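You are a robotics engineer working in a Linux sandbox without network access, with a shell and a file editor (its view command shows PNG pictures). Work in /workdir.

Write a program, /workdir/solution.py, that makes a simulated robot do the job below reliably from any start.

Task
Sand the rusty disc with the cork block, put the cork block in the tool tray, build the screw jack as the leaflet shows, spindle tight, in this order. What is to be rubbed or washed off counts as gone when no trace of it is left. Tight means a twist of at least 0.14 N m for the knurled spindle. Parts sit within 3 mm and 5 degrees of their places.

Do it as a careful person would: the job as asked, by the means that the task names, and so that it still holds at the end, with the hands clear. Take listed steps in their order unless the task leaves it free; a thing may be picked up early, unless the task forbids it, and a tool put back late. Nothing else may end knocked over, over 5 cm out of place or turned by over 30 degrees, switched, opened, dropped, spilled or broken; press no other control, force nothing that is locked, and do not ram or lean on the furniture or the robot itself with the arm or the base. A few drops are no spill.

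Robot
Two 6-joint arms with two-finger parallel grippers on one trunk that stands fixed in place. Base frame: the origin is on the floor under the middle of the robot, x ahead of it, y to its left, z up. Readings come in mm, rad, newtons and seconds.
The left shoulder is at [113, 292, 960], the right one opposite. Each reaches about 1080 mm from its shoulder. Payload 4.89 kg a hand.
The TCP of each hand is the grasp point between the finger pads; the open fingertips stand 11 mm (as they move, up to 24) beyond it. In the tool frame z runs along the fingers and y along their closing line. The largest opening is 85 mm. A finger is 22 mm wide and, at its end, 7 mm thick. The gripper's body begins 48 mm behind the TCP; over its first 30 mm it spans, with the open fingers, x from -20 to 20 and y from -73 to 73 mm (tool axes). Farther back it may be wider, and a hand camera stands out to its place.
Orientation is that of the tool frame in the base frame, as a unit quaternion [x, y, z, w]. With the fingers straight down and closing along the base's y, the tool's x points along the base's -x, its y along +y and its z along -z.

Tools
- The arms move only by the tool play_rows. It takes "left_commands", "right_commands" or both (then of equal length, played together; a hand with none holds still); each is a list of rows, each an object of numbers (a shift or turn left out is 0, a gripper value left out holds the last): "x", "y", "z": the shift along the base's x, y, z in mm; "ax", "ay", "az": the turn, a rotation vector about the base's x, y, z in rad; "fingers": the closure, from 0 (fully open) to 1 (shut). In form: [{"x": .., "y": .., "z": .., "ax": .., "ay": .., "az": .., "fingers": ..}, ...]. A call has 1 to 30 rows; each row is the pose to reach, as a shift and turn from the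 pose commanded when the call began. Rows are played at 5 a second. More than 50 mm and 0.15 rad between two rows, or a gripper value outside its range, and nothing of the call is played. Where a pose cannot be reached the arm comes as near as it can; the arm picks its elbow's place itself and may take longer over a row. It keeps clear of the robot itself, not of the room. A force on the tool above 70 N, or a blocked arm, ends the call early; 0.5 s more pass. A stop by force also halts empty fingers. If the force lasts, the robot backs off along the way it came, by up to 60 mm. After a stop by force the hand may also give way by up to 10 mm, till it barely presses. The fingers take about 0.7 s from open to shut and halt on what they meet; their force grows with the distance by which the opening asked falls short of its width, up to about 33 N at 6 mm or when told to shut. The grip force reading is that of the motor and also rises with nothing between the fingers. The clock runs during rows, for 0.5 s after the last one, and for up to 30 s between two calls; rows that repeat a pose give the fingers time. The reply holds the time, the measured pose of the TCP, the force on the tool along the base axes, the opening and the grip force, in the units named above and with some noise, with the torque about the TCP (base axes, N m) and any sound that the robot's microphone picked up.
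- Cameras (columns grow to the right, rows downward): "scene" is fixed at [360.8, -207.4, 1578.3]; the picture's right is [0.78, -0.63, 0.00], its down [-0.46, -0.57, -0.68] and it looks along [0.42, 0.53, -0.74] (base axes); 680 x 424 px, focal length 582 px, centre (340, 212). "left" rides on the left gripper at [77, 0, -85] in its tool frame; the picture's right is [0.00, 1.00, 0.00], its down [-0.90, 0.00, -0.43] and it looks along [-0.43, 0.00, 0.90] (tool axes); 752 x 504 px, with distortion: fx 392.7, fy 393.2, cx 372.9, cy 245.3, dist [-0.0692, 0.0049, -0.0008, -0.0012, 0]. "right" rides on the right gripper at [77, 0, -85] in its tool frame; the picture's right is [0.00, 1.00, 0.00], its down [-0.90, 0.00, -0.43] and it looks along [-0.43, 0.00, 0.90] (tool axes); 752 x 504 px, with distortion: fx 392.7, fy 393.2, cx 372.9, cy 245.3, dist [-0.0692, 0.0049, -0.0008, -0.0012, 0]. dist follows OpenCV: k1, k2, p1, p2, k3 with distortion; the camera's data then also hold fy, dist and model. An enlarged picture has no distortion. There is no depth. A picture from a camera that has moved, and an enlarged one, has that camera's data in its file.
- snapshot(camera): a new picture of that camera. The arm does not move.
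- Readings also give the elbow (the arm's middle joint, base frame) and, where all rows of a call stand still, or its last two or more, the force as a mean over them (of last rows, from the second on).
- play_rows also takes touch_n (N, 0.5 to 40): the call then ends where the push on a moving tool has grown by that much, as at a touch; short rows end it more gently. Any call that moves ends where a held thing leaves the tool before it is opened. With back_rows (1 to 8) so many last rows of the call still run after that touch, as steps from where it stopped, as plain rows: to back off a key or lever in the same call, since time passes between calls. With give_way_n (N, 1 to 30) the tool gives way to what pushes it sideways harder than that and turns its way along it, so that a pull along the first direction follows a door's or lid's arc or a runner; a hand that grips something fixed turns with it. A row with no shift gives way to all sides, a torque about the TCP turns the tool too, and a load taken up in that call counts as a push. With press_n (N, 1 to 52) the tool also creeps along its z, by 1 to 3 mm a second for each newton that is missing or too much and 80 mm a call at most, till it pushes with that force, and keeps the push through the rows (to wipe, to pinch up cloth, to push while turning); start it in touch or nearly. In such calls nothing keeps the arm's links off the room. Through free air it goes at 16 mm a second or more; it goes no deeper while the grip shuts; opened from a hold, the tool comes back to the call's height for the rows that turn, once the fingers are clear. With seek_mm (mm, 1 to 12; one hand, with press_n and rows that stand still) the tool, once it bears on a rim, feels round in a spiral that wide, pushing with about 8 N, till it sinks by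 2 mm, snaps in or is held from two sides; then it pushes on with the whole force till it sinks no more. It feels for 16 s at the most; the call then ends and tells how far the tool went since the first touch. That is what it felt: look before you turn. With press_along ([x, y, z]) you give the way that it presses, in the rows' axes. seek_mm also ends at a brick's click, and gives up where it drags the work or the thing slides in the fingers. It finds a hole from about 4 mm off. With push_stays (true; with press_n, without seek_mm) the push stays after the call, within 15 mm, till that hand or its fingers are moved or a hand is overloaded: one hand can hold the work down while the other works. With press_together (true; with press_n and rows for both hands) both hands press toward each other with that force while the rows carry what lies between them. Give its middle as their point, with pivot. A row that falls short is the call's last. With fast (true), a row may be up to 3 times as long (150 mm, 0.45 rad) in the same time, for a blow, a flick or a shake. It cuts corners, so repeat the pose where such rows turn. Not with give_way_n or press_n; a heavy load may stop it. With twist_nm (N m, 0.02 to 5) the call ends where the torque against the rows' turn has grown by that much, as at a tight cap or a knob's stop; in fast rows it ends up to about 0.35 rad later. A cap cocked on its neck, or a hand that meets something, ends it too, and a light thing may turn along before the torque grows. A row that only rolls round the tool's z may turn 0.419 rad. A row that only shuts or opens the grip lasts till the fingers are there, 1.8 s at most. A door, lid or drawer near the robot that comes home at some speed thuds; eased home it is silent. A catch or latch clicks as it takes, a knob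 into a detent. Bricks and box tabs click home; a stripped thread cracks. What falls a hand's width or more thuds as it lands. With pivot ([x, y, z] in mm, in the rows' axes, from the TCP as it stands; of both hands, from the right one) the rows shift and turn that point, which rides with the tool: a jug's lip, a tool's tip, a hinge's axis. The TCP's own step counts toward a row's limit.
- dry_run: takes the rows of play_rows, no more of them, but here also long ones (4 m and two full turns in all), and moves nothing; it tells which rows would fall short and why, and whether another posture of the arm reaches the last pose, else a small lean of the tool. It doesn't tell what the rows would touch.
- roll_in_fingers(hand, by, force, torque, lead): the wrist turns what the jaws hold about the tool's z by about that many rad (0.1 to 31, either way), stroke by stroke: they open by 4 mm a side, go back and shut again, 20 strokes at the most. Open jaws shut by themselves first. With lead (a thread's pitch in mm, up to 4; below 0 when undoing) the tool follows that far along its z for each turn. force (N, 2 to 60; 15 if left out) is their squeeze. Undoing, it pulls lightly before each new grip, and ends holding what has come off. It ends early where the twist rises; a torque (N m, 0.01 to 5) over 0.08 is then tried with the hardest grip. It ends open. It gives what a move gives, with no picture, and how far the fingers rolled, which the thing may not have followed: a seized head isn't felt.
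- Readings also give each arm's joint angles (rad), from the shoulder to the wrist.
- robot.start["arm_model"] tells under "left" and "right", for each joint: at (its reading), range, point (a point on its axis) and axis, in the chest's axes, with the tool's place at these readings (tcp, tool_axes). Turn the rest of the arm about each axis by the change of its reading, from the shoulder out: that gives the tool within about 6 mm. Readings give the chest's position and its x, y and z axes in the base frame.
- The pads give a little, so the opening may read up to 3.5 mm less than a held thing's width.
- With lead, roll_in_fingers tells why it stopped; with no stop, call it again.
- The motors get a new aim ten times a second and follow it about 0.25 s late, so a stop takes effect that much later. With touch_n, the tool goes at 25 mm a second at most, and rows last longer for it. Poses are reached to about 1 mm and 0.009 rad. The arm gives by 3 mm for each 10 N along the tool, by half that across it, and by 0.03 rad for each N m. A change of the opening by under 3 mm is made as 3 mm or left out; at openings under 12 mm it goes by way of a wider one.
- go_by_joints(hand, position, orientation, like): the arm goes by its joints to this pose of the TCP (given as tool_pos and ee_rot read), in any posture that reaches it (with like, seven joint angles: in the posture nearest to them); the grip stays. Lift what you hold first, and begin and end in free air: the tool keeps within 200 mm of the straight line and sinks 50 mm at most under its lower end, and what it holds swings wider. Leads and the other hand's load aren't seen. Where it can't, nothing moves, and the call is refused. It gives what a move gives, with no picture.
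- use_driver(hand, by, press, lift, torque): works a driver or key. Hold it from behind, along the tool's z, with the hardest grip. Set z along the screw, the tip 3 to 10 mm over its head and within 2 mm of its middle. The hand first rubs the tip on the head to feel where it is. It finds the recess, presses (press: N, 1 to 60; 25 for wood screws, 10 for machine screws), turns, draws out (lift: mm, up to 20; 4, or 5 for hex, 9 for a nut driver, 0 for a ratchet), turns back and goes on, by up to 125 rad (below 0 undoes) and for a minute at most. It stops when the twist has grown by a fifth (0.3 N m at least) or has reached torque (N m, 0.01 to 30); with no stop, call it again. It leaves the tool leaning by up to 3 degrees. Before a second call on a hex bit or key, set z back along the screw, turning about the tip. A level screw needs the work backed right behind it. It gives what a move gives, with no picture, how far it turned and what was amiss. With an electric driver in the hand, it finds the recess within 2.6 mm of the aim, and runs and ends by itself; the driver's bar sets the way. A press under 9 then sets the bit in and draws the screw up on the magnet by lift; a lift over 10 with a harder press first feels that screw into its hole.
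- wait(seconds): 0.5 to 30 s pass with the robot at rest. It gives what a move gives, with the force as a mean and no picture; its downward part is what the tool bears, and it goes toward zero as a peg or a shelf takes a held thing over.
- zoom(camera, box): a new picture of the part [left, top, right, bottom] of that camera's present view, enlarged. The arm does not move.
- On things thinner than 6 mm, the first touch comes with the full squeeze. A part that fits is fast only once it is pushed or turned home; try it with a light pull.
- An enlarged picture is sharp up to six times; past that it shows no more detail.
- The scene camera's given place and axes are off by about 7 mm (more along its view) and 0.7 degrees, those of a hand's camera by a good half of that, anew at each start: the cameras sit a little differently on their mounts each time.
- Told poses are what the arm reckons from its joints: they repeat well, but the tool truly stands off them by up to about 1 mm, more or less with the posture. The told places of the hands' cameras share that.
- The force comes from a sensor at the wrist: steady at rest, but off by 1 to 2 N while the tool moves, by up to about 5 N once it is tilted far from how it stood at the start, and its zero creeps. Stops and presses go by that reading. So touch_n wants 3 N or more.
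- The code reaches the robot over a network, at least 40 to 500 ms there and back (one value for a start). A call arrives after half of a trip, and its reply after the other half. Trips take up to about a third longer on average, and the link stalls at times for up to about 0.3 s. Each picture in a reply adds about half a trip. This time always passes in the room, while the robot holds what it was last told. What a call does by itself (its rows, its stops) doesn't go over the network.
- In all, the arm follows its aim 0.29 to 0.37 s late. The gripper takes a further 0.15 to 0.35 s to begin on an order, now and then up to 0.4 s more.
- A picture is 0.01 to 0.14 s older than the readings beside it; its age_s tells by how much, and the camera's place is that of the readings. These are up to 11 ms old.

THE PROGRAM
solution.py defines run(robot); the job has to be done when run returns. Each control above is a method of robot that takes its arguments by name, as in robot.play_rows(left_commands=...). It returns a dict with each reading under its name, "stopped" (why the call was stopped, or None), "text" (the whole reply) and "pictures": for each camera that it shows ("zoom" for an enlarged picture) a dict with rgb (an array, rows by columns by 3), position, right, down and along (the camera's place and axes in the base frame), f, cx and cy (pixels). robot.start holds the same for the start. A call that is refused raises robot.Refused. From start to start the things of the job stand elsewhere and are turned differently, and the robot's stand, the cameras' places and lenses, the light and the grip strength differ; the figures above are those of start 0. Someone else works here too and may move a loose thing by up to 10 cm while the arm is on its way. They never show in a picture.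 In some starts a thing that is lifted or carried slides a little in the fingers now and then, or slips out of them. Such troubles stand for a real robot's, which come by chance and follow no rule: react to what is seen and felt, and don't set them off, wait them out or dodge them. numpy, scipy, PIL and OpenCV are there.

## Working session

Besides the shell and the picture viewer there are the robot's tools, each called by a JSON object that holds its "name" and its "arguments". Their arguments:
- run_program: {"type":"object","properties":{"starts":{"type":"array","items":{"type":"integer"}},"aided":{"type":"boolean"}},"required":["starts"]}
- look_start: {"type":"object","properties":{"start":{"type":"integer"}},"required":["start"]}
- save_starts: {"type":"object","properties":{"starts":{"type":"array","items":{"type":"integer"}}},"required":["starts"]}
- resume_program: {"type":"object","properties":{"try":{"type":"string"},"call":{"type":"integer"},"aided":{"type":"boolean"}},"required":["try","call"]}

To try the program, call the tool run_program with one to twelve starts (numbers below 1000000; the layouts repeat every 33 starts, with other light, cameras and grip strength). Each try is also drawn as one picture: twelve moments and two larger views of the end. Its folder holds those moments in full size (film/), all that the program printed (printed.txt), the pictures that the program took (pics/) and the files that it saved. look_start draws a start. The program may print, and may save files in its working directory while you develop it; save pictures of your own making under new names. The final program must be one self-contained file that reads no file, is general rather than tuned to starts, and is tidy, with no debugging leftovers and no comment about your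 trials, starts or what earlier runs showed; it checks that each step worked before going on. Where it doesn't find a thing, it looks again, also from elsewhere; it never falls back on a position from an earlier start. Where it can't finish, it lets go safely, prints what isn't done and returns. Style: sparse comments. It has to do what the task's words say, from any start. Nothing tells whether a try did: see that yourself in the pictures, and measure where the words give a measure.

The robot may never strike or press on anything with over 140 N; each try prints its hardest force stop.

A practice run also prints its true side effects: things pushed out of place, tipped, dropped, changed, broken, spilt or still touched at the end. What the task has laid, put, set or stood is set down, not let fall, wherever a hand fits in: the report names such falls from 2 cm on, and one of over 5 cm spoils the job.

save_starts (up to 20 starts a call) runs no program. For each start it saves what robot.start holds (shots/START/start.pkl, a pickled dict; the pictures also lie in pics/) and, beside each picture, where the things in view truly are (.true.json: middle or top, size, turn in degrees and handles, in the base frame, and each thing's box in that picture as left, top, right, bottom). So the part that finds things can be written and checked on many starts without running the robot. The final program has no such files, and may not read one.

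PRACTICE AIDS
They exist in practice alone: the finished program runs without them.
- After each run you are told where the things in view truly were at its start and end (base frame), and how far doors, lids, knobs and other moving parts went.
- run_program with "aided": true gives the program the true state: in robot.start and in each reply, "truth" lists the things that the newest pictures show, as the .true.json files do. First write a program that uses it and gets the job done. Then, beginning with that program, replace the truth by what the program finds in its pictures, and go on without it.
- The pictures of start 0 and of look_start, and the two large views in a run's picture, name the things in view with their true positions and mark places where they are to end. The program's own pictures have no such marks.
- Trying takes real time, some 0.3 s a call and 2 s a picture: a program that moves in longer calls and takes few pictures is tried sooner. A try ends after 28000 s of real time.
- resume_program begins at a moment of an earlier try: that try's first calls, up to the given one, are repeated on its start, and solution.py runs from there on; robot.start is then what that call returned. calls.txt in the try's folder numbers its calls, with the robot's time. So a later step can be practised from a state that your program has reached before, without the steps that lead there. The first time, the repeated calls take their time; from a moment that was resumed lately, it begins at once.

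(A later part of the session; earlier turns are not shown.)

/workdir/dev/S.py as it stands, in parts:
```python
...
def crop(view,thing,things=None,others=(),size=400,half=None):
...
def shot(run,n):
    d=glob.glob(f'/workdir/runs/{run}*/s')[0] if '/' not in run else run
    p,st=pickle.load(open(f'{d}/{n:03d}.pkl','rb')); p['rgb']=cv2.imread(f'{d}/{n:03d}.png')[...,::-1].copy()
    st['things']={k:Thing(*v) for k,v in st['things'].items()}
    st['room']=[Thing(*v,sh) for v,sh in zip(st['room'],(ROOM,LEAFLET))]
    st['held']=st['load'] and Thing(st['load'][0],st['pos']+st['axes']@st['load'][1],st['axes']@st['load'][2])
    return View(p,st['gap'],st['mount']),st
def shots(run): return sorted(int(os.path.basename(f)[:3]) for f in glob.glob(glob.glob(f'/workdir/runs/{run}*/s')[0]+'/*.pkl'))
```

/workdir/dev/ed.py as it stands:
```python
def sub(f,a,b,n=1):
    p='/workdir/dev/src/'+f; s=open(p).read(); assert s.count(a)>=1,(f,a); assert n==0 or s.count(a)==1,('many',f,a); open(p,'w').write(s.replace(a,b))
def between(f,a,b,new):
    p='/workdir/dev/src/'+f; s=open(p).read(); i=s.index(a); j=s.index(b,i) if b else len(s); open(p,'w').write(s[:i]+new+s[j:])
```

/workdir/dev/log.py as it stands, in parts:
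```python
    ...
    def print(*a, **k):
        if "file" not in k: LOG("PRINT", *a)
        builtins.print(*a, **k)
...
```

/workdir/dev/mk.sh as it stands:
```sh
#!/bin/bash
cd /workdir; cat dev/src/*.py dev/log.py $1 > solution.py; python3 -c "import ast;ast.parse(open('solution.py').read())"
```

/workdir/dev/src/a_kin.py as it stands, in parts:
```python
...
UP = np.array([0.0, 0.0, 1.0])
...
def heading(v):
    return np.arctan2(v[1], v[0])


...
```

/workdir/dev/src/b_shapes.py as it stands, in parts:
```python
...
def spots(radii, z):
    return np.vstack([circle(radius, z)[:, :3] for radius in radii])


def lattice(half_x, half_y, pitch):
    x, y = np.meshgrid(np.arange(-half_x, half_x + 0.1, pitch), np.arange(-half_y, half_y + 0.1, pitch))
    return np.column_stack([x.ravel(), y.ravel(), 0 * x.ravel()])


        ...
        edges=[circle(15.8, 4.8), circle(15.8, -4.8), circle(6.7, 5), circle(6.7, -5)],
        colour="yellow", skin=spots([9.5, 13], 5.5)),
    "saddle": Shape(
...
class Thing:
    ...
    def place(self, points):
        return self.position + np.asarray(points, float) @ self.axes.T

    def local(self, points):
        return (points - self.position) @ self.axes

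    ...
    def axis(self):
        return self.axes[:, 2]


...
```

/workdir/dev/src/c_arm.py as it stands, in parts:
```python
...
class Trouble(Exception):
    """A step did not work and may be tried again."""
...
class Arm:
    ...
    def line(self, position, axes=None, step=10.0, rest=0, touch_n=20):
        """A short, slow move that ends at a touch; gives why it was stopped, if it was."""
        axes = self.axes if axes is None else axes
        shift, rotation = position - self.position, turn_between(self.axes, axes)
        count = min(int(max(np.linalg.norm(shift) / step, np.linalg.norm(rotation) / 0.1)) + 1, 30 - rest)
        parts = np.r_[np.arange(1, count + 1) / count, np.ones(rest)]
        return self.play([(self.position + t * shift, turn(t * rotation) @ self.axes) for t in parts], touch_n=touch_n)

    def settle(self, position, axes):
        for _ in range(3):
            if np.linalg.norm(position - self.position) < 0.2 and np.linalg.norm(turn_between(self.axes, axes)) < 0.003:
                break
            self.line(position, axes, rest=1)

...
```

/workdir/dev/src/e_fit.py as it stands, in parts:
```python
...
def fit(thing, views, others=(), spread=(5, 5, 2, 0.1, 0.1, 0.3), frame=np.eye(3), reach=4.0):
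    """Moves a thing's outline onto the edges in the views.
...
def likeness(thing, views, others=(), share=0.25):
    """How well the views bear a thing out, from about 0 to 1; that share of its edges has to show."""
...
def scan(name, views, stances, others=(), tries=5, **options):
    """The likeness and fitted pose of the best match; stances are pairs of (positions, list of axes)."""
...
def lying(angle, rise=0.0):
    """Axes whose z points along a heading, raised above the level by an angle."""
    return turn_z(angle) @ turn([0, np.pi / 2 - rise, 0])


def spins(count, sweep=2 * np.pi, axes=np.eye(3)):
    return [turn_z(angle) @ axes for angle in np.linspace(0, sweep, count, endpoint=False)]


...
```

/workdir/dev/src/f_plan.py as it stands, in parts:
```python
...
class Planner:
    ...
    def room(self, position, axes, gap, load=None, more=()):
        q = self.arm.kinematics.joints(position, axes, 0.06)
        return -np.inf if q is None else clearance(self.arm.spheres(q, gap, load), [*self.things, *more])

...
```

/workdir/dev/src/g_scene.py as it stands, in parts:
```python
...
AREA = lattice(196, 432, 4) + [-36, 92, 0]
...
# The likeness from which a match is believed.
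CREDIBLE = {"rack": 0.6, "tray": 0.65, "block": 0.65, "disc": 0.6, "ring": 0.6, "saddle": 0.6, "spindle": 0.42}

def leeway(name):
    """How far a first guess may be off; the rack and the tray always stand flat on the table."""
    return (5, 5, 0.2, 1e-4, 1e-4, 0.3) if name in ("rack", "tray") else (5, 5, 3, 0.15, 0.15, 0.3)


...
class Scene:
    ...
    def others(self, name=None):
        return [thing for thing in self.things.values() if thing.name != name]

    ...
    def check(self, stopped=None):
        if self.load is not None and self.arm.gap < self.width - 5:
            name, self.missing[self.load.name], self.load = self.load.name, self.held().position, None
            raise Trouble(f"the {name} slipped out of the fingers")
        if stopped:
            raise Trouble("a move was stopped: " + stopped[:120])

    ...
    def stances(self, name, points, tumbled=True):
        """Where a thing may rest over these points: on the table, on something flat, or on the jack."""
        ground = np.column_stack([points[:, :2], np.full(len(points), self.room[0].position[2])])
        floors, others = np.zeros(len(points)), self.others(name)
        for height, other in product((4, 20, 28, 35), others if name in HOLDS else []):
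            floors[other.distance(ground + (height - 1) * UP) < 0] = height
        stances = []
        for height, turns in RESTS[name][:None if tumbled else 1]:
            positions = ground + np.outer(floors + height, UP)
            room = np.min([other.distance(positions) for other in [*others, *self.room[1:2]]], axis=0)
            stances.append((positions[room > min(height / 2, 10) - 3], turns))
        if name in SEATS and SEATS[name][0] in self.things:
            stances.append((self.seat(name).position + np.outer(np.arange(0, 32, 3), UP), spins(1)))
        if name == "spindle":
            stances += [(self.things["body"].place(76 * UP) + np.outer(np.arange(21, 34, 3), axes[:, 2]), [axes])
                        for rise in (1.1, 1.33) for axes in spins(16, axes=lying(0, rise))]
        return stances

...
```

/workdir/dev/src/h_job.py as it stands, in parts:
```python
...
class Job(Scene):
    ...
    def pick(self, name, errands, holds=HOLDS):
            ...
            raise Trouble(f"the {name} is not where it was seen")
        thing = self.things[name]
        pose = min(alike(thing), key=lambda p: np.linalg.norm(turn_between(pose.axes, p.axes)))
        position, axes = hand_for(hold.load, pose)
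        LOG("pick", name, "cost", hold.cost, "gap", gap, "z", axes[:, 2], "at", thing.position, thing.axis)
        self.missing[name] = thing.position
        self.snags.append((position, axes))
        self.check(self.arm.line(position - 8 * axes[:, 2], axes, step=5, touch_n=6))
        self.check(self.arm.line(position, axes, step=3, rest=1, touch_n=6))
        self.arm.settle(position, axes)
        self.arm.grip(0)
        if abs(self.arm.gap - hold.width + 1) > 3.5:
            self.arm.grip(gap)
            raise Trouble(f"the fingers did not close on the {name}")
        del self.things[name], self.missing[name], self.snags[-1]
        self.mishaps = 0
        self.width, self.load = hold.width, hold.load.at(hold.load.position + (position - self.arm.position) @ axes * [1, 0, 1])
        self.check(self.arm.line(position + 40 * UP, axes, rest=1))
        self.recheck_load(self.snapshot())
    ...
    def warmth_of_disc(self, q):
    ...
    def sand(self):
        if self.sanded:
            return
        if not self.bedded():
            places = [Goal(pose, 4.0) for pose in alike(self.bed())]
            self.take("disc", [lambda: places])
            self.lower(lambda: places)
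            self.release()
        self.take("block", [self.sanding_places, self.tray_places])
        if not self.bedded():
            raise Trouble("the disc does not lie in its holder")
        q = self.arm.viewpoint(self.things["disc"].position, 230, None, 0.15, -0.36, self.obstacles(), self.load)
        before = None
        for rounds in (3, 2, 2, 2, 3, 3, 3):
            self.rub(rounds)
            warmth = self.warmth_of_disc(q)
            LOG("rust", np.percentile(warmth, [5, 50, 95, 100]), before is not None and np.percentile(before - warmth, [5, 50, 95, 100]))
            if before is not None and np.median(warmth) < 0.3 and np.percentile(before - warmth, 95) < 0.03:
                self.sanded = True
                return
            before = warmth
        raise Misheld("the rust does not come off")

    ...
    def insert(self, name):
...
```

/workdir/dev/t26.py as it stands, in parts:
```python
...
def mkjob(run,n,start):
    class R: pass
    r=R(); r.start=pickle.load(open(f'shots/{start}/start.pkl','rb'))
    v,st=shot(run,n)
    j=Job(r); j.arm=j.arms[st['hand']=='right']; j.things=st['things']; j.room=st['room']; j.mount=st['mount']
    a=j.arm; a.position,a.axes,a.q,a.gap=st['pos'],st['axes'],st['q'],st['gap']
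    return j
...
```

```bash
cd /workdir && grep -v -E "update|inhand" runs/022_start4/log.txt | cut -c1-170 | sed -n '10,200p'; for r in 20 17; do echo; grep -E "pick|PRINT|seek|rust|mess|face" runs/022_start$r/log.txt | cut -c1-150; done
```

```text
[26] found body [919.7 309.1 737.3] holder [904.5 174.3 736.9] disc [904.4 174.4 760.4] rack [865.2 479.  736.7] tray [793.3  57.3 737.4] block [765.4 350.5 753.1] saddle
[28] pick ring cost 3.00 gap 48 z [-0.18  0.66 -0.73] at [823.94 482.26 769.96] [-0.  0.  1.]
[39] lower ring shift [0. 0. 0.] z [-0.37  0.63 -0.68]
[44] touch [-0.56  0.16  1.54] [-0.7 -0.4 -0.3]
[50] examine ring 0.58 [785.88 577.25 752.32] [ 1.32 -2.22 -2.59] [-1. -0.  0.]
[52] find ring 0.08 [792.08 573.   753.04] [-1.   -0.   -0.01]
[59] find ring 0.62 [736.13  72.61 755.4 ] [-0.98 -0.   -0.19]
[63] examine ring 0.25 [732.97  61.51 755.99] [ -3.15 -11.1    0.59] [-1.   -0.    0.03]
[65] find ring 0.35 [756.18  97.57 757.29] [-1.    0.    0.01]
[69] examine ring 0.43 [735.6   85.66 753.63] [-20.58 -11.91  -3.66] [-1.   -0.   -0.04]
[71] find ring 0.34 [731.89  85.35 757.4 ] [-1.    0.    0.02]
[75] examine ring 0.31 [734.93  64.22 754.92] [  3.04 -21.14  -2.49] [-1.   -0.    0.04]
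[77] find ring 0.59 [786.38 577.46 752.05] [-1.    0.    0.02]
[81] examine ring 0.32 [790.47 567.72 750.59] [ 4.09 -9.74 -1.46] [-1.   -0.    0.01]
[83] find ring 0.30 [789.54 573.41 752.76] [-0.98 -0.01  0.18]
[85] find ring 0.61 [789.18 574.65 743.87] [0.1  0.04 0.99]
[89] examine ring 0.37 [786.1  577.   752.24] [-3.08  2.35  8.37] [-1.    0.   -0.01]
[91] find ring 0.45 [838.49  16.1  757.71] [-1.   -0.   -0.07]
[95] examine ring 0.29 [829.25  13.27 758.4 ] [-9.25 -2.83  0.69] [-1.    0.    0.03]
[97] find ring 0.37 [853.9   77.97 757.06] [-1.    0.    0.08]
[101] examine ring 0.28 [853.11  83.84 755.67] [-0.79  5.87 -1.39] [-1.    0.    0.04]
[103] find ring 0.00 None None
[105] find ring 0.72 [786.74 577.17 752.57] [-1.   -0.    0.02]
[109] examine ring 0.64 [786.57 576.29 752.55] [-0.17 -0.89 -0.01] [-1.   -0.   -0.04]
[109] mess ring True
[120] pick disc cost 0.00 gap 66 z [ 0.  0. -1.] at [904.37 173.95 760.43] [-0. -0.  1.]
[130] lower disc shift [0. 0. 0.] z [ 0.  0. -1.]
[135] touch [ 0.19 -0.08 -0.39] [0.5 0.7 1.2]
[141] examine disc 0.96 [885.01 603.94 739.61] [-0.36 -0.12 -0.81] [0. 0. 1.]
[141] face [ 0. -0.  1.]
[141] mess disc True
[141] done find the things
[143] pick block cost 0.00 gap 64 z [-0.  0. -1.] at [765.14 350.89 753.11] [ 0. -0.  1.]
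[153] lower block shift [0. 0. 0.] z [ 0.   -0.01 -1.  ]
[158] touch [-0.14  0.27 -3.31] [0.2 0.3 1.4]
[168] examine disc 0.41 [904.9  170.92 757.53] [ 0.52 -3.49 -2.89] [-0.18 -0.12  0.98]
[170] find disc 0.51 [993.06 153.39 762.31] [-1.   -0.    0.09]
[174] examine disc 0.57 [992.09 153.64 766.73] [-0.97  0.25  4.42] [-0.97 -0.    0.23]
[180] find disc 0.98 [885.25 603.93 739.22] [0.04 0.03 1.  ]
[184] examine disc 0.96 [885.84 604.04 738.52] [ 0.59  0.11 -0.7 ] [0.04 0.   1.  ]
[184] face [-0. -0.  1.]
[184] PRINT Trying again: the disc has left its holder
[186] lower block shift [0. 0. 0.] z [ 0.  0. -1.]
[191] touch [-0.15  0.6  -6.32] [-0.1  1.   3. ]
[197] examine block 0.96 [830.61 679.6  752.73] [20.41 -0.26  5.72] [-0.01 -0.01  1.  ]
[199] pick disc cost 1.52 gap 66 z [ 0.    0.37 -0.93] at [885.08 605.29 739.41] [-0.  0.  1.]
[209] lower disc shift [0. 0. 0.] z [ 0.27  0.26 -0.93]
[214] touch [-0.    0.56  2.39] [ 0.3 -0.1  1.7]
[220] examine disc 0.94 [902.88 173.68 761.26] [-1.37 -1.3  -1.55] [-0.06 -0.02  1.  ]
[220] face [0. 0. 1.]
[224] find ring 0.11 [785.64 573.34 753.29] [-1.   -0.    0.09]
[231] find ring 0.60 [736.67  48.46 756.09] [-0.98 -0.   -0.21]
[235] examine ring 0.31 [737.48  49.26 756.08] [ 0.81  0.8  -0.01] [-0.98 -0.   -0.19]
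[237] find ring 0.32 [750.09  96.98 756.78] [-1.   -0.   -0.02]
[241] examine ring 0.37 [734.73  85.98 754.82] [-15.37 -11.    -1.96] [-1.  0.  0.]
[243] find ring 0.35 [727.83  64.92 753.39] [-1.    0.    0.07]
[247] examine ring 0.28 [733.61  53.48 756.2 ] [  5.78 -11.44   2.82] [-0.99  0.    0.11]
[249] find ring 0.58 [786.3  577.42 751.89] [-1.    0.    0.02]
[253] examine ring 0.31 [790.55 567.78 750.92] [ 4.25 -9.65 -0.97] [-1. -0.  0.]
[255] find ring 0.29 [789.86 573.33 752.66] [-0.99 -0.01  0.17]
[257] find ring 0.60 [789.06 574.66 744.15] [0.12 0.03 0.99]
[261] examine ring 0.36 [785.95 576.78 752.65] [-3.11  2.12  8.49] [-1.    0.   -0.01]
[263] find ring 0.57 [839.72  16.66 757.05] [-1.   -0.   -0.04]
[267] examine ring 0.32 [817.32  14.06 761.45] [-22.4  -2.6   4.4] [-1.    0.   -0.01]
[269] find ring 0.33 [855.71  76.75 756.97] [-1.    0.   -0.07]
[273] examine ring 0.26 [853.03  83.82 755.36] [-2.68  7.06 -1.6 ] [-1.   -0.   -0.02]
[275] find ring 0.00 None None
[277] find ring 0.70 [786.78 577.19 752.58] [-1.   -0.    0.02]
[281] examine ring 0.65 [786.42 576.25 752.73] [-0.36 -0.93  0.15] [-1.   -0.   -0.04]
[283] pick block cost 0.00 gap 64 z [ 0. -0. -1.] at [830.73 679.37 752.6 ] [-0.  0.  1.]
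[293] lower block shift [0. 0. 0.] z [-0. -0. -1.]
[298] touch [ 0.2  -0.44  1.7 ] [0. 1. 2.]
[304] rust [0.03 0.07 0.1  0.11] False
[306] lower block shift [ 0.3  -0.8  -4.04] z [-0. -0. -1.]
[311] touch [ 0.13  0.11 -1.16] [0.  0.6 1.2]
[316] rust [0.04 0.07 0.1  0.11] [-0.02 -0.    0.01  0.02]
[316] done sand the disc
[318] lower block shift [-0.84  1.17 -0.01] z [ 0.03 -0.   -1.  ]
[323] touch [ 0.91 -0.27 -3.23] [-0.3  0.8  1.6]
[329] examine block 0.91 [794.61  59.45 757.48] [-0.27  0.74  3.33] [ 0.03 -0.01  1.  ]
[329] stowed? [0.7  0.55 3.94] [40.74 24.62  0.06]
[329] done put the block in the tray
[332] pick spindle cost 0.04 gap 56 z [ 0.26 -0.26 -0.93] at [956.68 428.   757.42] [-0.64  0.65  0.4 ]
[342] lower spindle shift [0.44 1.26 0.02] z [ 0.35  0.61 -0.71]
[347] touch [0.18 0.37 0.45] [ 3.8  0.3 -0.7]
[353] examine spindle 0.76 [919.93 309.27 836.31] [-0.42 -1.41 -1.17] [0.   0.01 1.  ]
[359] roll None 17.28 [ -0.62  -0.65 -10.06]
[360] roll the twist at the wrist rose to the torque asked for 7.52 [  0.48  -1.15 -15.36]
[365] examine spindle 0.84 [919.79 309.31 820.65] [-0.33 -1.05 -0.82] [-0. -0.  1.]
[365] seated? spindle [-0.33 -1.03 -0.74] 0.00
[365] done screw the spindle in tight
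[368] pick ring cost 3.00 gap 48 z [-0.36  0.62 -0.7 ] at [785.34 578.37 752.73] [-0.5   0.87 -0.02]
[378] lower ring shift [0. 0. 0.] z [ 0.66  0.18 -0.73]
[383] touch [ 0.49 -0.57  8.76] [ 1.6 -0.2  1.2]
[384] seek [ 1.77 -0.45  0.16] [-1.  -1.   3.5]
[391] examine ring 0.86 [920.07 309.65 834.81] [-1.81 -0.25 -0.2 ] [ 0.04 -0.04  1.  ]
[391] seated? ring [-0.21 -0.56  0.15] 0.00
[391] done put the ring on the spindle
[393] pick saddle cost 0.00 gap 74 z [-0.  0. -1.] at [805.23 167.53 751.18] [ 0. -0.  1.]
[403] lower saddle shift [-0.57 -0.65  0.  ] z [-0.  0. -1.]
[408] touch [0.43 0.   0.23] [-0.6  0.3 -0.2]
[414] examine saddle 0.88 [920.11 309.37 853.54] [ 0.17 -0.28 -1.04] [0.   0.01 1.  ]
[414] seated? saddle [ 0.56 -0.41 -0.82] 0.00
[414] done put the saddle on the spindle
[416] pick disc cost 0.00 gap 66 z [ 0.  0. -1.] at [903.97 173.31 761.2 ] [-0. -0.  1.]
[426] lower disc shift [ 0.12  0.04 -0.  ] z [ 0.  0. -1.]
[431] touch [-0.05  0.13  0.87] [-0.8 -0.1  1.6]
[437] examine disc 0.96 [920.22 309.39 870.39] [-0.01  0.   -0.3 ] [ 0.13 -0.11  0.98]
[437] face [ 0. -0.  1.]
[437] seated? disc [-0.17  0.19  0.5 ] 0.00
[437] done lay the disc in the saddle
[441] examine tray 0.97 [792.81  58.93 737.07] [-0.1  -0.37 -0.31] [0. 0. 1.]
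[445] examine block 0.95 [794.91  59.27 756.91] [-0.43 -0.66 -0.4 ] [0.02 0.   1.  ]
[449] examine disc 0.97 [920.13 309.42 867.33] [ 0.27 -0.16 -0.66] [ 0.03 -0.02  1.  ]
[449] face [ 0. -0.  1.]
[449] stowed? [2.07 0.25 3.93] [42.12 24.32  0.07]
[449] seated? disc [-0.09  0.1   0.06] 0.00
[449] done check the result
[451] PRINT The job is done.
[451] cpu 96.61

[28] pick ring cost 3.00 gap 48 z [ 0.18  0.66 -0.73] at [871.86 520.52 773.94] [-0. -0.  1.]
[88] mess ring True
[99] pick disc cost 0.00 gap 66 z [ 0.  0. -1.] at [904.81 223.51 763.58] [-0. -0.  1.]
[120] face [0. 0. 1.]
[120] mess disc True
[128] face [ 0. -0.  1.]
[130] pick block cost 0.00 gap 64 z [-0.  0. -1.] at [778.7  255.01 757.68] [ 0. -0.  1.]
[138] PRINT Trying again: the disc does not lie in its holder
[153] pick disc cost 0.00 gap 66 z [-0.  0. -1.] at [784.92 428.91 743.61] [ 0. -0.  1.]
[174] face [ 0. -0.  1.]
[176] pick block cost 0.00 gap 64 z [ 0. -0. -1.] at [785.12 252.75 756.81] [-0.  0.  1.]
[197] rust [0.04 0.06 0.09 0.1 ] False
[209] rust [0.04 0.06 0.09 0.1 ] [-0.01 -0.    0.01  0.01]
[224] pick spindle cost 0.50 gap 32 z [-0.02  0.62 -0.79] at [932.12 475.01 761.92] [-0.75  0.51  0.42]
[248] pick spindle cost 0.04 gap 56 z [ 0.63 -0.36 -0.69] at [780.22 270.44 760.65] [-0.87  0.5  -0.02]
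[255] PRINT Trying again: the spindle slipped out of the fingers
[264] pick spindle cost 0.04 gap 56 z [ 0.29 -0.24 -0.93] at [785.85 256.91 762.66] [-0.71  0.58  0.39]
[280] seek [-0.22 -0.41 -1.47] [1.4 0.1 4.8]
[301] pick ring cost 3.00 gap 48 z [-0.36  0.64 -0.68] at [778.2  624.84 756.23] [-0.49  0.87  0.01]
[317] seek [-0.38  1.7   1.2 ] [-1.2 -1.4  2.7]
[326] pick saddle cost 0.00 gap 74 z [-0.  0. -1.] at [721.43 358.51 755.13] [ 0. -0.  1.]
[349] pick disc cost 0.00 gap 66 z [ 0.  0. -1.] at [905.25 224.59 763.52] [-0. -0.  1.]
[370] face [ 0. -0.  1.]
[382] face [ 0. -0.  1.]
[384] PRINT The job is done.

[27] pick ring cost 3.00 gap 48 z [-0.18  0.66 -0.73] at [ 840.62 -295.82  772.89] [-0.  0.  1.]
[79] mess ring True
[90] pick disc cost 0.00 gap 66 z [-0. -0. -1.] at [ 657.34 -550.54  762.54] [0. 0. 1.]
[111] face [0. 0. 1.]
[111] mess disc True
[113] pick block cost 0.80 gap 64 z [-0.14 -0.14 -0.98] at [ 647.33 -367.47  755.25] [0. 0. 1.]
[178] face [0. 0. 1.]
[178] PRINT Trying again: the disc has left its holder
[193] pick disc cost 0.80 gap 66 z [ 0.1   0.17 -0.98] at [ 911.45 -126.36  741.44] [-0.  0.  1.]
[214] face [-0. -0.  1.]
[216] pick block cost 0.80 gap 64 z [-0.2   0.   -0.98] at [ 629.03 -409.51  754.89] [ 0. -0.  1.]
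[237] rust [0.1  0.12 0.14 0.16] False
[249] rust [0.1  0.12 0.14 0.16] [-0.   -0.    0.    0.01]
[264] pick spindle cost 0.04 gap 56 z [ 0.01  0.7  -0.72] at [ 943.24 -221.65  757.93] [-0.02 -1.    0.02]
[280] seek [-1.32 -0.29  0.45] [-1.2 -1.3  1. ]
[301] pick ring cost 3.00 gap 48 z [ 0.38  0.63 -0.67] at [ 857.85 -180.52  755.58] [0.52 0.86 0.01]
[324] pick saddle cost 0.00 gap 74 z [ 0.  0. -1.] at [ 743.07 -387.04  753.42] [-0. -0.  1.]
[347] pick disc cost 0.00 gap 66 z [ 0. -0. -1.] at [ 658.44 -550.46  761.95] [-0.  0.  1.]
[368] face [0. 0. 1.]
[380] face [ 0. -0.  1.]
[382] PRINT The job is done.
```

```bash
cd /workdir && grep -h "body 0" runs/01[789]*/log.txt runs/02*/log.txt | grep -v update | awk '{print $6}' | tr -d ']' | sort -n | tr '\n' ' '; cat > dev/t27.py <<'E'
import sys; sys.path.insert(0,'dev')
from S import *
ims=[]
for r,ns,t in (('022_start4',(48,50,52,107,109,111,114,116,118),Thing('ring',[786.5,576.8,752.7],lying(heading([-.5,.87])))),):
    A=shots(r)
    ns=[n for n in A if 46<n<=52 or 104<n<=118]
    print(ns)
    for n in ns:
        v,st=shot(r,n); ims.append(crop(v,t,[],size=270,half=30))
for r in ('022_start20',):
    A=shots(r); L=[l for l in open(f'runs/{r}/log.txt') if 'examine ring' in l]; print(L[:12])
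    n0=int([l for l in open(f'runs/{r}/log.txt') if 'mess ring' in l][0][1:].split(']')[0])
    for n in [n for n in A if n0-3<=n<n0+10][:6]:
        v,st=shot(r,n); ims.append(crop(v,Thing('ring',[778.2,624.8,756.2],np.eye(3)),[],size=270,half=30))
ims+=[ims[0]*0]*(-len(ims)%5)
cv2.imwrite('dev/m.png',np.vstack([np.hstack(ims[i:i+5]) for i in range(0,len(ims),5)])[...,::-1])
E
python3 dev/t27.py
```

```text
-465.93 -465.87 737.32 737.82 738.21 738.69 738.85 739. 739.04 739.06 739.07 739.11 739.19 739.24 739.26 739.3 739.35 739.46 739.59 739.65 739.69 739.81 739.89 739.9 739.91 739.93 739.93 739.97 740.22 740.25 740.27 740.38 740.38 [48, 50, 52, 105, 107, 109, 112, 114, 116, 118]
['[49] examine ring 0.27 [782.51 617.56 755.36] [ -2.42 -11.35  -1.41] [-1.   -0.    0.06]\n', '[62] examine ring 0.25 [789.97 127.97 760.42] [-3.62 18.8   2.02] [-1.    0.   -0.01]\n', '[68] examine ring 0.28 [807.5   75.35 749.36] [  4.08   9.39 -10.74] [0.08 0.07 0.99]\n', '[74] examine ring 0.25 [807.19  75.7  750.22] [ 13.15 -12.93  -9.87] [0.17 0.09 0.98]\n', '[80] examine ring 0.20 [779.28 621.34 754.68] [ 0.75 -5.62 -0.46] [-1.  0. -0.]\n', '[88] examine ring 0.63 [778.36 626.   756.24] [-3.79  2.63  9.82] [-1.    0.    0.01]\n', '[324] examine ring 0.85 [920.41 358.55 838.35] [ 1.51 -0.93 -0.72] [0.07 0.04 1.  ]\n']
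```

View /workdir/dev/m.png

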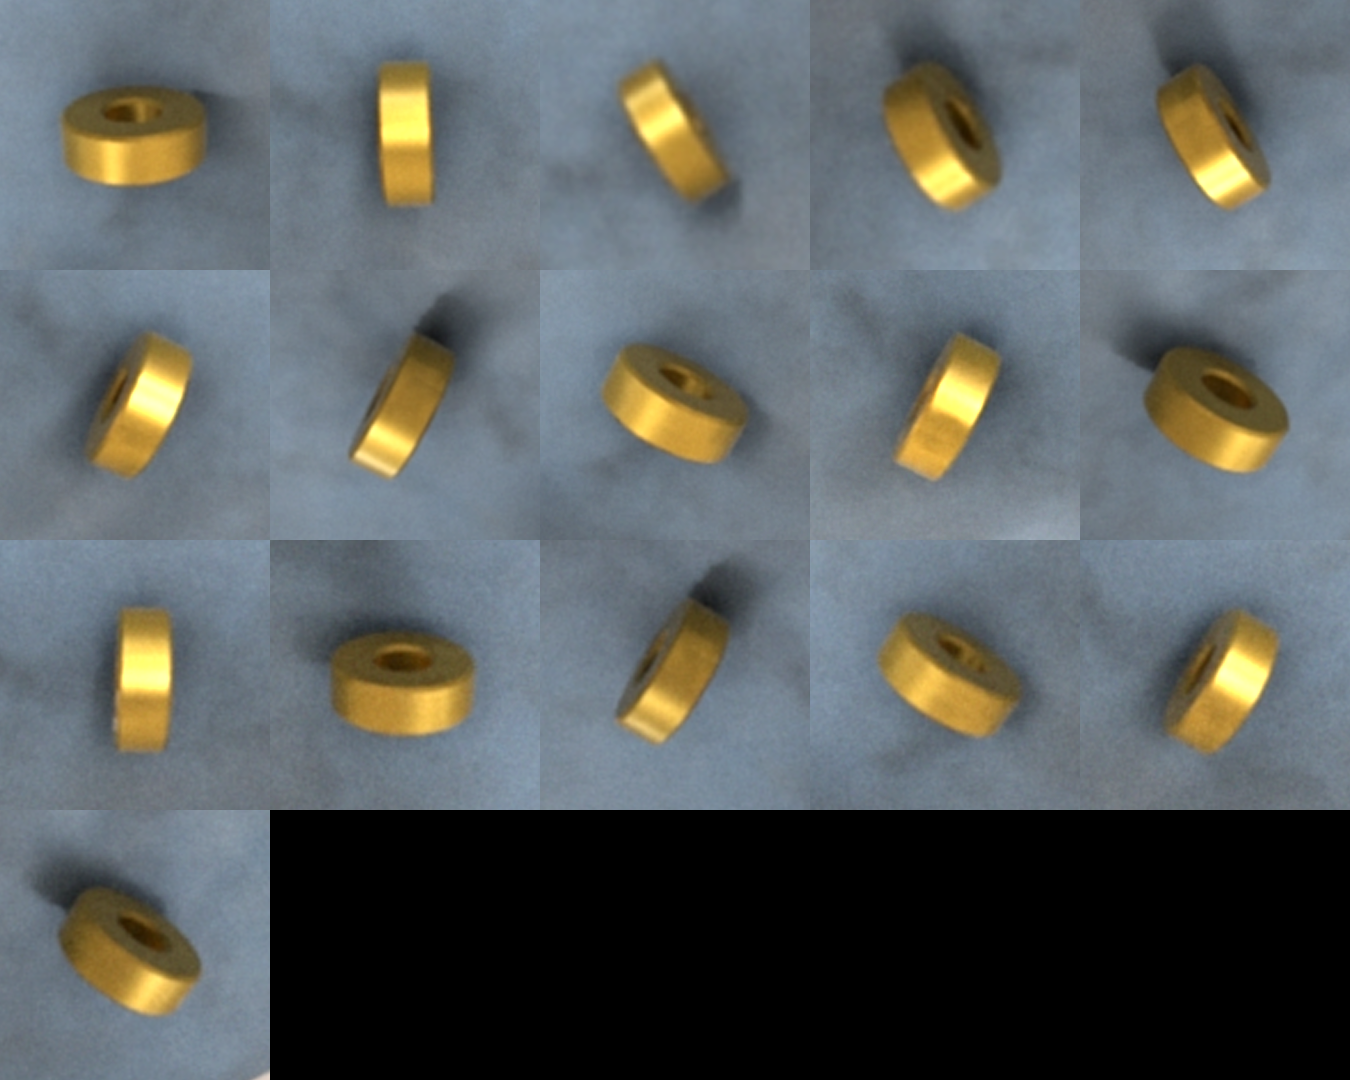

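```bash
cd /workdir/dev && python3 - <<'E'
from ed import *
sub('b_shapes.py','skin=spots([9.5, 13], 5.5)','skin=spots([10.5, 13], 0)')
sub('h_job.py','''        before = None
''','''        before = self.warmth_of_disc(q)
''')
sub('h_job.py','if before is not None and np.median(warmth) < 0.3 and np.percentile(before - warmth, 95) < 0.03:','if np.median(warmth) < 0.3 and np.ptp(warmth) < 0.2 and np.percentile(before - warmth, 95) < 0.03:')
sub('h_job.py','before is not None and np.percentile(before - warmth, [5','np.percentile(before - warmth, [5')
E
cd ..; cat > dev/t28.py <<'E'
import sys; sys.path.insert(0,'dev')
from S import *
from t26 import mkjob
import S, t26
name=sys.argv[1]
for r in sys.argv[2:]:
  for d in sorted(glob.glob(f'runs/{r}*')):
    r=d.split('/')[1]; A=shots(r); s=int(r.split('start')[1])
    for l in open(d+'/log.txt'):
        if f'examine {name}' in l or f'find {name}' in l:
            n=int(l[1:l.index(']')])
            if n<28: continue
            j=mkjob(r,n,s%33); j.things.pop(name,None)
            if 'examine' in l:
                vs=[shot(r,m)[0] for m in (A[A.index(n)-1],n)]
                t=shot(r,n)[1]['things'][name]
                f=fit(t,vs,j.others(),leeway(name))
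                sc,th=scan(name,vs,j.stances(name,t.position+lattice(21,21,3)),j.others(),spread=leeway(name))
                print(r,l[:60].strip(),'->',round(likeness(f,vs,j.others()),2),round(sc,2),th.position,th.axis)
            else:
                sc,th=scan(name,[shot(r,n)[0]],j.stances(name,j.room[0].place(AREA)),j.others(),spread=leeway(name))
                print(r,l[:60].strip(),'->',round(sc,2),th and th.position,th and th.axis)
E
python3 dev/t28.py ring 022_start20 022_start17 019_start31 019_start1
```

```text
022_start20 [49] examine ring 0.27 [782.51 617.56 755.36] [ -2.42 -11.35 -> 0.26 0.66 [778.16 625.9  756.1 ] [-0.5   0.87 -0.  ]
022_start20 [51] find ring 0.09 [779.77 623.79 745.47] [ 0.04 -0.04  1. -> 0.58 [778.25 625.88 756.05] [-0.48  0.87 -0.04]
022_start20 [58] find ring 0.58 [793.58 109.17 758.39] [-1.   -0.   -0.0 -> 0.58 [796.2   82.07 759.73] [ 0.99  0.15 -0.01]
022_start20 [62] examine ring 0.25 [789.97 127.97 760.42] [-3.62 18.8 -> 0.21 0.22 [795.93  87.85 761.41] [1.   0.04 0.01]
022_start20 [64] find ring 0.33 [803.41  65.96 760.09] [-1.   -0.    0.0 -> 0.39 [872.57 158.43 760.81] [0.04 0.99 0.12]
022_start20 [68] examine ring 0.28 [807.5   75.35 749.36] [  4.08   9.39 -> 0.07 0.28 [807.5   75.35 749.36] [-0.08 -0.07  0.99]
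022_start20 [70] find ring 0.40 [794.04  88.63 760.09] [-1.    0.    0.0 -> 0.58 [794.04  88.63 760.09] [0.99 0.05 0.09]
022_start20 [74] examine ring 0.25 [807.19  75.7  750.22] [ 13.15 -12.93 -> 0.19 0.25 [807.19  75.7  750.22] [-0.17 -0.09  0.98]
022_start20 [76] find ring 0.61 [778.53 626.96 755.14] [-1.    0.    0.0 -> 0.53 [778.53 626.96 755.14] [-0.51  0.86  0.02]
022_start20 [80] examine ring 0.20 [779.28 621.34 754.68] [ 0.75 -5.62 - -> 0.65 0.65 [777.92 626.1  756.66] [-0.5   0.86 -0.01]
022_start20 [82] find ring 0.28 [782.95 621.84 756.01] [-1.   -0.    0.0 -> 0.63 [778.69 626.55 755.76] [-0.52  0.86  0.03]
022_start20 [84] find ring 0.45 [782.15 623.38 746.41] [0.07 0.11 0.99] -> 0.68 [779.36 625.36 754.9 ] [-0.51  0.86 -0.02]
022_start20 [88] examine ring 0.63 [778.36 626.   756.24] [-3.79  2.63 -> 0.06 0.7 [778.36 626.   756.24] [-0.5   0.86  0.01]
022_start20 [324] examine ring 0.85 [920.41 358.55 838.35] [ 1.51 -0.93 -> 0.9 0.87 [920.39 358.55 838.42] [-0.08 -0.03  1.  ]
022_start17 [49] examine ring 0.36 [ 857.86 -179.94  754.73] [-1.35  0.1 -> 0.66 0.67 [ 857.85 -179.93  754.75] [0.49 0.87 0.01]
022_start17 [51] find ring 0.16 [ 855.78 -183.31  755.07] [-1.   -0. -> 0.63 [ 857.5  -180.28  754.88] [ 0.51  0.86 -0.03]
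022_start17 [57] find ring 0.55 [ 553.7  -584.95  759.73] [-0.99 -0.   - -> 0.54 [ 532.83 -477.43  758.56] [-0.69  0.72  0.08]
022_start17 [61] examine ring 0.29 [ 559.18 -579.65  758.62] [ 5.49  5.2 -> 0.15 0.29 [ 530.46 -590.77  750.36] [ 0.27 -0.09  0.96]
022_start17 [63] find ring 0.46 [ 503.27 -586.85  759.64] [-1.   -0. -> 0.41 [ 484.03 -564.89  759.09] [ 0.78  0.63 -0.07]
022_start17 [67] examine ring 0.35 [ 502.85 -587.22  759.21] [-0.43 -0.3 -> 0.29 0.32 [ 503.02 -586.48  756.57] [ 0.69  0.72 -0.01]
022_start17 [69] find ring 0.77 [ 860.25 -178.14  754.43] [-1.   -0.   - -> 0.76 [ 858.45 -179.11  754.92] [0.93 0.36 0.01]
022_start17 [73] examine ring 0.41 [ 858.1  -179.95  754.36] [-2.16 -1.8 -> 0.17 0.64 [ 858.1  -179.95  754.36] [ 0.5   0.87 -0.  ]
022_start17 [75] find ring 0.81 [ 857.04 -181.23  755.46] [-1.    0. -> 0.84 [ 858.27 -179.72  754.49] [0.49 0.87 0.04]
022_start17 [79] examine ring 0.77 [ 857.54 -180.31  755.6 ] [0.5  0.92 -> 0.59 0.6 [ 857.57 -180.28  755.56] [0.52 0.86 0.01]
022_start17 [322] examine ring 0.85 [ 763.87 -466.19  837.18] [ 0.04 -0. -> 0.89 0.91 [ 763.86 -466.19  837.25] [-0.04 -0.02  1.  ]
019_start31 [147] find ring 0.95 [782.27 482.81 773.29] [-0.04  0.01  1. -> 0.95 [782.27 482.81 773.29] [ 0.04 -0.01  1.  ]
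019_start31 [151] examine ring 0.82 [782.54 482.48 773.44] [ 0.26 -0.33 -> 0.84 0.84 [782.54 482.5  773.35] [-0.02 -0.01  1.  ]
019_start31 [175] examine ring 0.81 [820.29 310.68 836.83] [-0.07  0.55 -> 0.89 0.87 [820.29 310.68 836.89] [-0.03 -0.01  1.  ]
019_start11 [169] examine ring 0.86 [869.2  258.6  836.48] [ 0.16 -0.12 -> 0.91 0.89 [869.19 258.64 836.61] [-0.04  0.04  1.  ]
019_start12 [158] examine ring 0.86 [819.89 310.17 837.75] [ 0.15  0.01 -> 0.9 0.89 [819.89 310.17 837.75] [-0.05 -0.02  1.  ]
019_start14 [136] examine ring 0.88 [820.34 258.33 836.82] [ 0.08 -0.09 -> 0.91 0.9 [820.34 258.33 836.82] [-0.06  0.02  1.  ]
019_start15 [79] find ring 0.95 [812.47 585.24 770.18] [ 0.03 -0.05  1. -> 0.95 [812.47 585.24 770.18] [-0.03  0.05  1.  ]
019_start15 [83] examine ring 0.95 [812.33 585.1  771.58] [-0.14 -0.14 -> 0.95 0.95 [812.33 585.1  771.62] [-0.02 -0.    1.  ]
019_start15 [143] examine ring 0.84 [869.8  409.58 835.63] [ 0.31 -0.37 -> 0.89 0.9 [869.74 409.58 835.73] [-0.05 -0.    1.  ]
019_start17 [134] examine ring 0.84 [ 763.11 -465.93  837.69] [ 0.11 -0. -> 0.9 0.92 [ 763.11 -465.93  837.69] [-0.03  0.04  1.  ]
019_start19 [159] examine ring 0.84 [870.55 360.02 837.73] [ 0.66 -0.19 -> 0.91 0.91 [870.56 360.   837.82] [-0.    0.06  1.  ]
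```

```bash
cd /workdir && sed -i 's/"ring": 0.6, "saddle": 0.6, "spindle": 0.42/"ring": 0.52, "saddle": 0.6, "spindle": 0.42/' dev/src/g_scene.py && grep -n "" runs/018_start7/log.txt | sed -n '40,75p' | cut -c1-170; cat > dev/t29.py <<'E'
import sys; sys.path.insert(0,'dev')
from S import *
from t26 import mkjob
r='018_start7'
j=mkjob(r,124,7); j.things.pop('spindle',None); b=j.things['body']
vs=[shot(r,n)[0] for n in (122,124,126)]
st=[(b.place(76*UP)+lattice(6,6,3)[:,None].__add__(np.outer(np.arange(15,40,3),a[:,2])).reshape(-1,3),[a]) for rise in (0.5,0.7,0.9,1.1,1.33) for a in spins(16,axes=lying(0,rise))]
sc,t=scan('spindle',vs[:2],st,j.others(),spread=leeway('spindle'),tries=12)
print(sc,b.local(t.position),t.axis,np.arcsin(t.axis[2]), b.local(t.place([0,0,-31])))
sc2,t2=scan('spindle',vs[:2],j.stances('spindle',b.position+lattice(21,21,3)),j.others(),spread=leeway('spindle'))
print(sc2,b.local(t2.position),t2.axis)
cv2.imwrite('dev/m.png',np.vstack([np.hstack([crop(v,t,tt,size=400,half=55) for v in vs]) for tt in ([],[t])])[...,::-1])
E
python3 dev/t29.py
```

```text
40:[92] touch [-0.43  0.2   0.14] [-0.5 -0.6 -1.8]
41:[98] examine spindle 0.64 [683.41 280.63 758.52] [-0.78  0.28 -0.66] [-1.    0.   -0.02]
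42:[101] update tray 0.95 [-0.07  1.33 -0.  ]
43:[101] update saddle 0.91 [-0.23  0.79 -0.03]
44:[101] update disc 0.86 [ 0.03  1.71 -0.07]
45:[101] update spindle 0.72 [ 0.22  0.58 -0.07]
46:[101] pick spindle cost 0.04 gap 56 z [ 0.62  0.38 -0.69] at [683.63 281.22 758.45] [-0.86 -0.52 -0.02]
47:[110] inhand spindle 0.74 [0.09 0.17 0.19] [-0.13 -0.23  0.39] 0.78
48:[112] inhand spindle 0.78 [0.04 0.4  0.32] [ 0.58 -0.18  0.25] 1.45
49:[112] update body 0.90 [ 0.12 -0.71  0.18]
50:[112] lower spindle shift [ 0.11 -0.7   0.18] z [-0.18 -0.68 -0.71]
51:[117] touch [ 0.   -0.4   8.64] [ 1.9  0.8 -2.4]
52:[118] seek [ 0.1  -1.2   3.14] [1.6 0.7 0.5]
53:[124] examine spindle 0.02 [820.69 308.55 827.23] [  0.79   0.33 -15.  ] [ 0.04 -0.11  0.99]
54:[126] find spindle 0.48 [803.4  189.33 788.23] [-0.02 -0.06  1.  ]
55:[130] examine spindle 0.21 [798.32 179.49 779.62] [-5.08 -9.85 -8.61] [-0.91  0.    0.41]
56:[136] find spindle 0.26 [795.21 186.82 790.8 ] [-0.01  0.05  1.  ]
57:[140] examine spindle 0.20 [800.16 173.06 779.38] [  4.95 -13.75 -11.42] [-0.86 -0.01 -0.51]
58:[142] find spindle 0.10 [588.37 262.38 758.44] [-0.91 -0.01 -0.41]
59:[144] find spindle 0.47 [784.37 182.37 778.48] [-0.86  0.   -0.51]
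60:[148] examine spindle 0.27 [798.77 179.72 774.26] [14.4  -2.65 -4.23] [-0.86 -0.    0.51]
61:[150] find spindle 0.37 [870.42 336.05 763.62] [-0.93  0.01  0.36]
62:[154] examine spindle 0.09 [880.8  350.48 757.81] [10.38 14.43 -5.81] [-0.91 -0.    0.41]
63:[156] find spindle 0.62 [749.58 384.86 756.94] [-1.    0.    0.02]
64:[160] examine spindle 0.52 [749.03 385.42 759.14] [-0.54  0.56  2.2 ] [-1.    0.    0.03]
65:[160] PRINT Trying again: the spindle does not stand in the body
66:[162] update saddle 0.95 [-0.8  -0.87  0.02]
67:[162] update ring 0.94 [-0.14 -0.55 -0.04]
68:[162] update spindle 0.65 [-0.85 -0.22 -0.  ]
69:[162] pick spindle cost 0.30 gap 56 z [-0.56  0.19 -0.81] at [748.19 385.2  759.14] [ 0.95 -0.32 -0.01]
70:[171] inhand spindle 0.69 [0.05 0.15 0.04] [-0.04  0.09 -0.3 ] 0.14
71:[173] inhand spindle 0.63 [0.32 2.57 0.41] [ 4.1  -0.08  1.48] 1.89
72:[173] update body 0.83 [0.4  0.89 0.41]
73:[173] lower spindle shift [1.03 1.42 4.33] z [ 0.7   0.41 -0.58]
74:[178] touch [ 0.63 -0.04  0.31] [-3.4  1.9 -0.7]
75:[184] examine spindle 0.76 [819.85 309.98 839.13] [-1.01 -0.46 -0.52] [ 0.01 -0.    1.  ]
0.7492782494838552 [ 0.01 17.38 94.55] [-0.01  0.68  0.73] 0.8229892022204053 [ 0.34 -3.7  71.83]
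0.35564168458460577 [ -4.56  12.66 101.03] [-0.12  0.42  0.9 ]
```

View /workdir/dev/m.png

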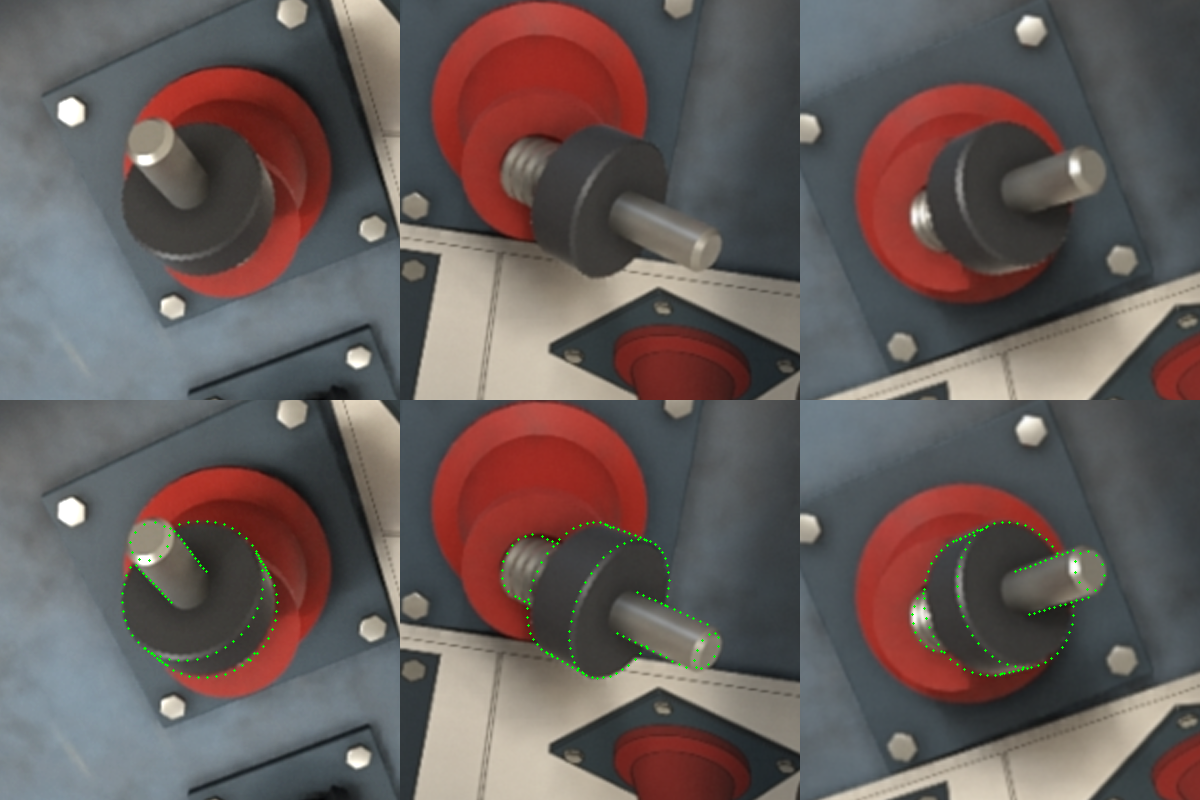

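```bash
cd /workdir/dev && python3 - <<'E'
from ed import *
sub('g_scene.py','for rise in (1.1, 1.33)','for rise in (0.83, 1.1, 1.33)')
sub('h_job.py','''        self.check(self.arm.line(position, axes, step=3, rest=1, touch_n=6))
        self.arm.settle(position, axes)
''','''        if not self.arm.line(position, axes, step=3, rest=1, touch_n=6):
            self.arm.settle(position, axes)
        if np.linalg.norm(position - self.arm.position) > 2.5:
            raise Trouble(f"the fingers do not get around the {name}")
''')
E
cd ..; python3 dev/t29.py; dev/mk.sh; cat > dev/sum.sh <<'E'
#!/bin/bash
for d in /workdir/runs/$1*; do echo "== $(basename $d) $(tail -1 $d/log.txt)"; grep -E "PRINT Try|PRINT Not|Traceback|seek|find .* \[|face.*-1\.\]" $d/log.txt | grep -v "^\[2[4-9]\] find" | cut -c1-130 | head -${2:-14}; grep -E "pick" $d/log.txt | awk '{printf "%s:%s ", $3,$5} END {print ""}'; done
E
chmod +x dev/sum.sh
```

```text
0.7492782494838552 [ 0.01 17.38 94.55] [-0.01  0.68  0.73] 0.8229892022204053 [ 0.34 -3.7  71.83]
0.759398497496946 [-0.04 17.69 95.4 ] [-0.01  0.7   0.72]
```

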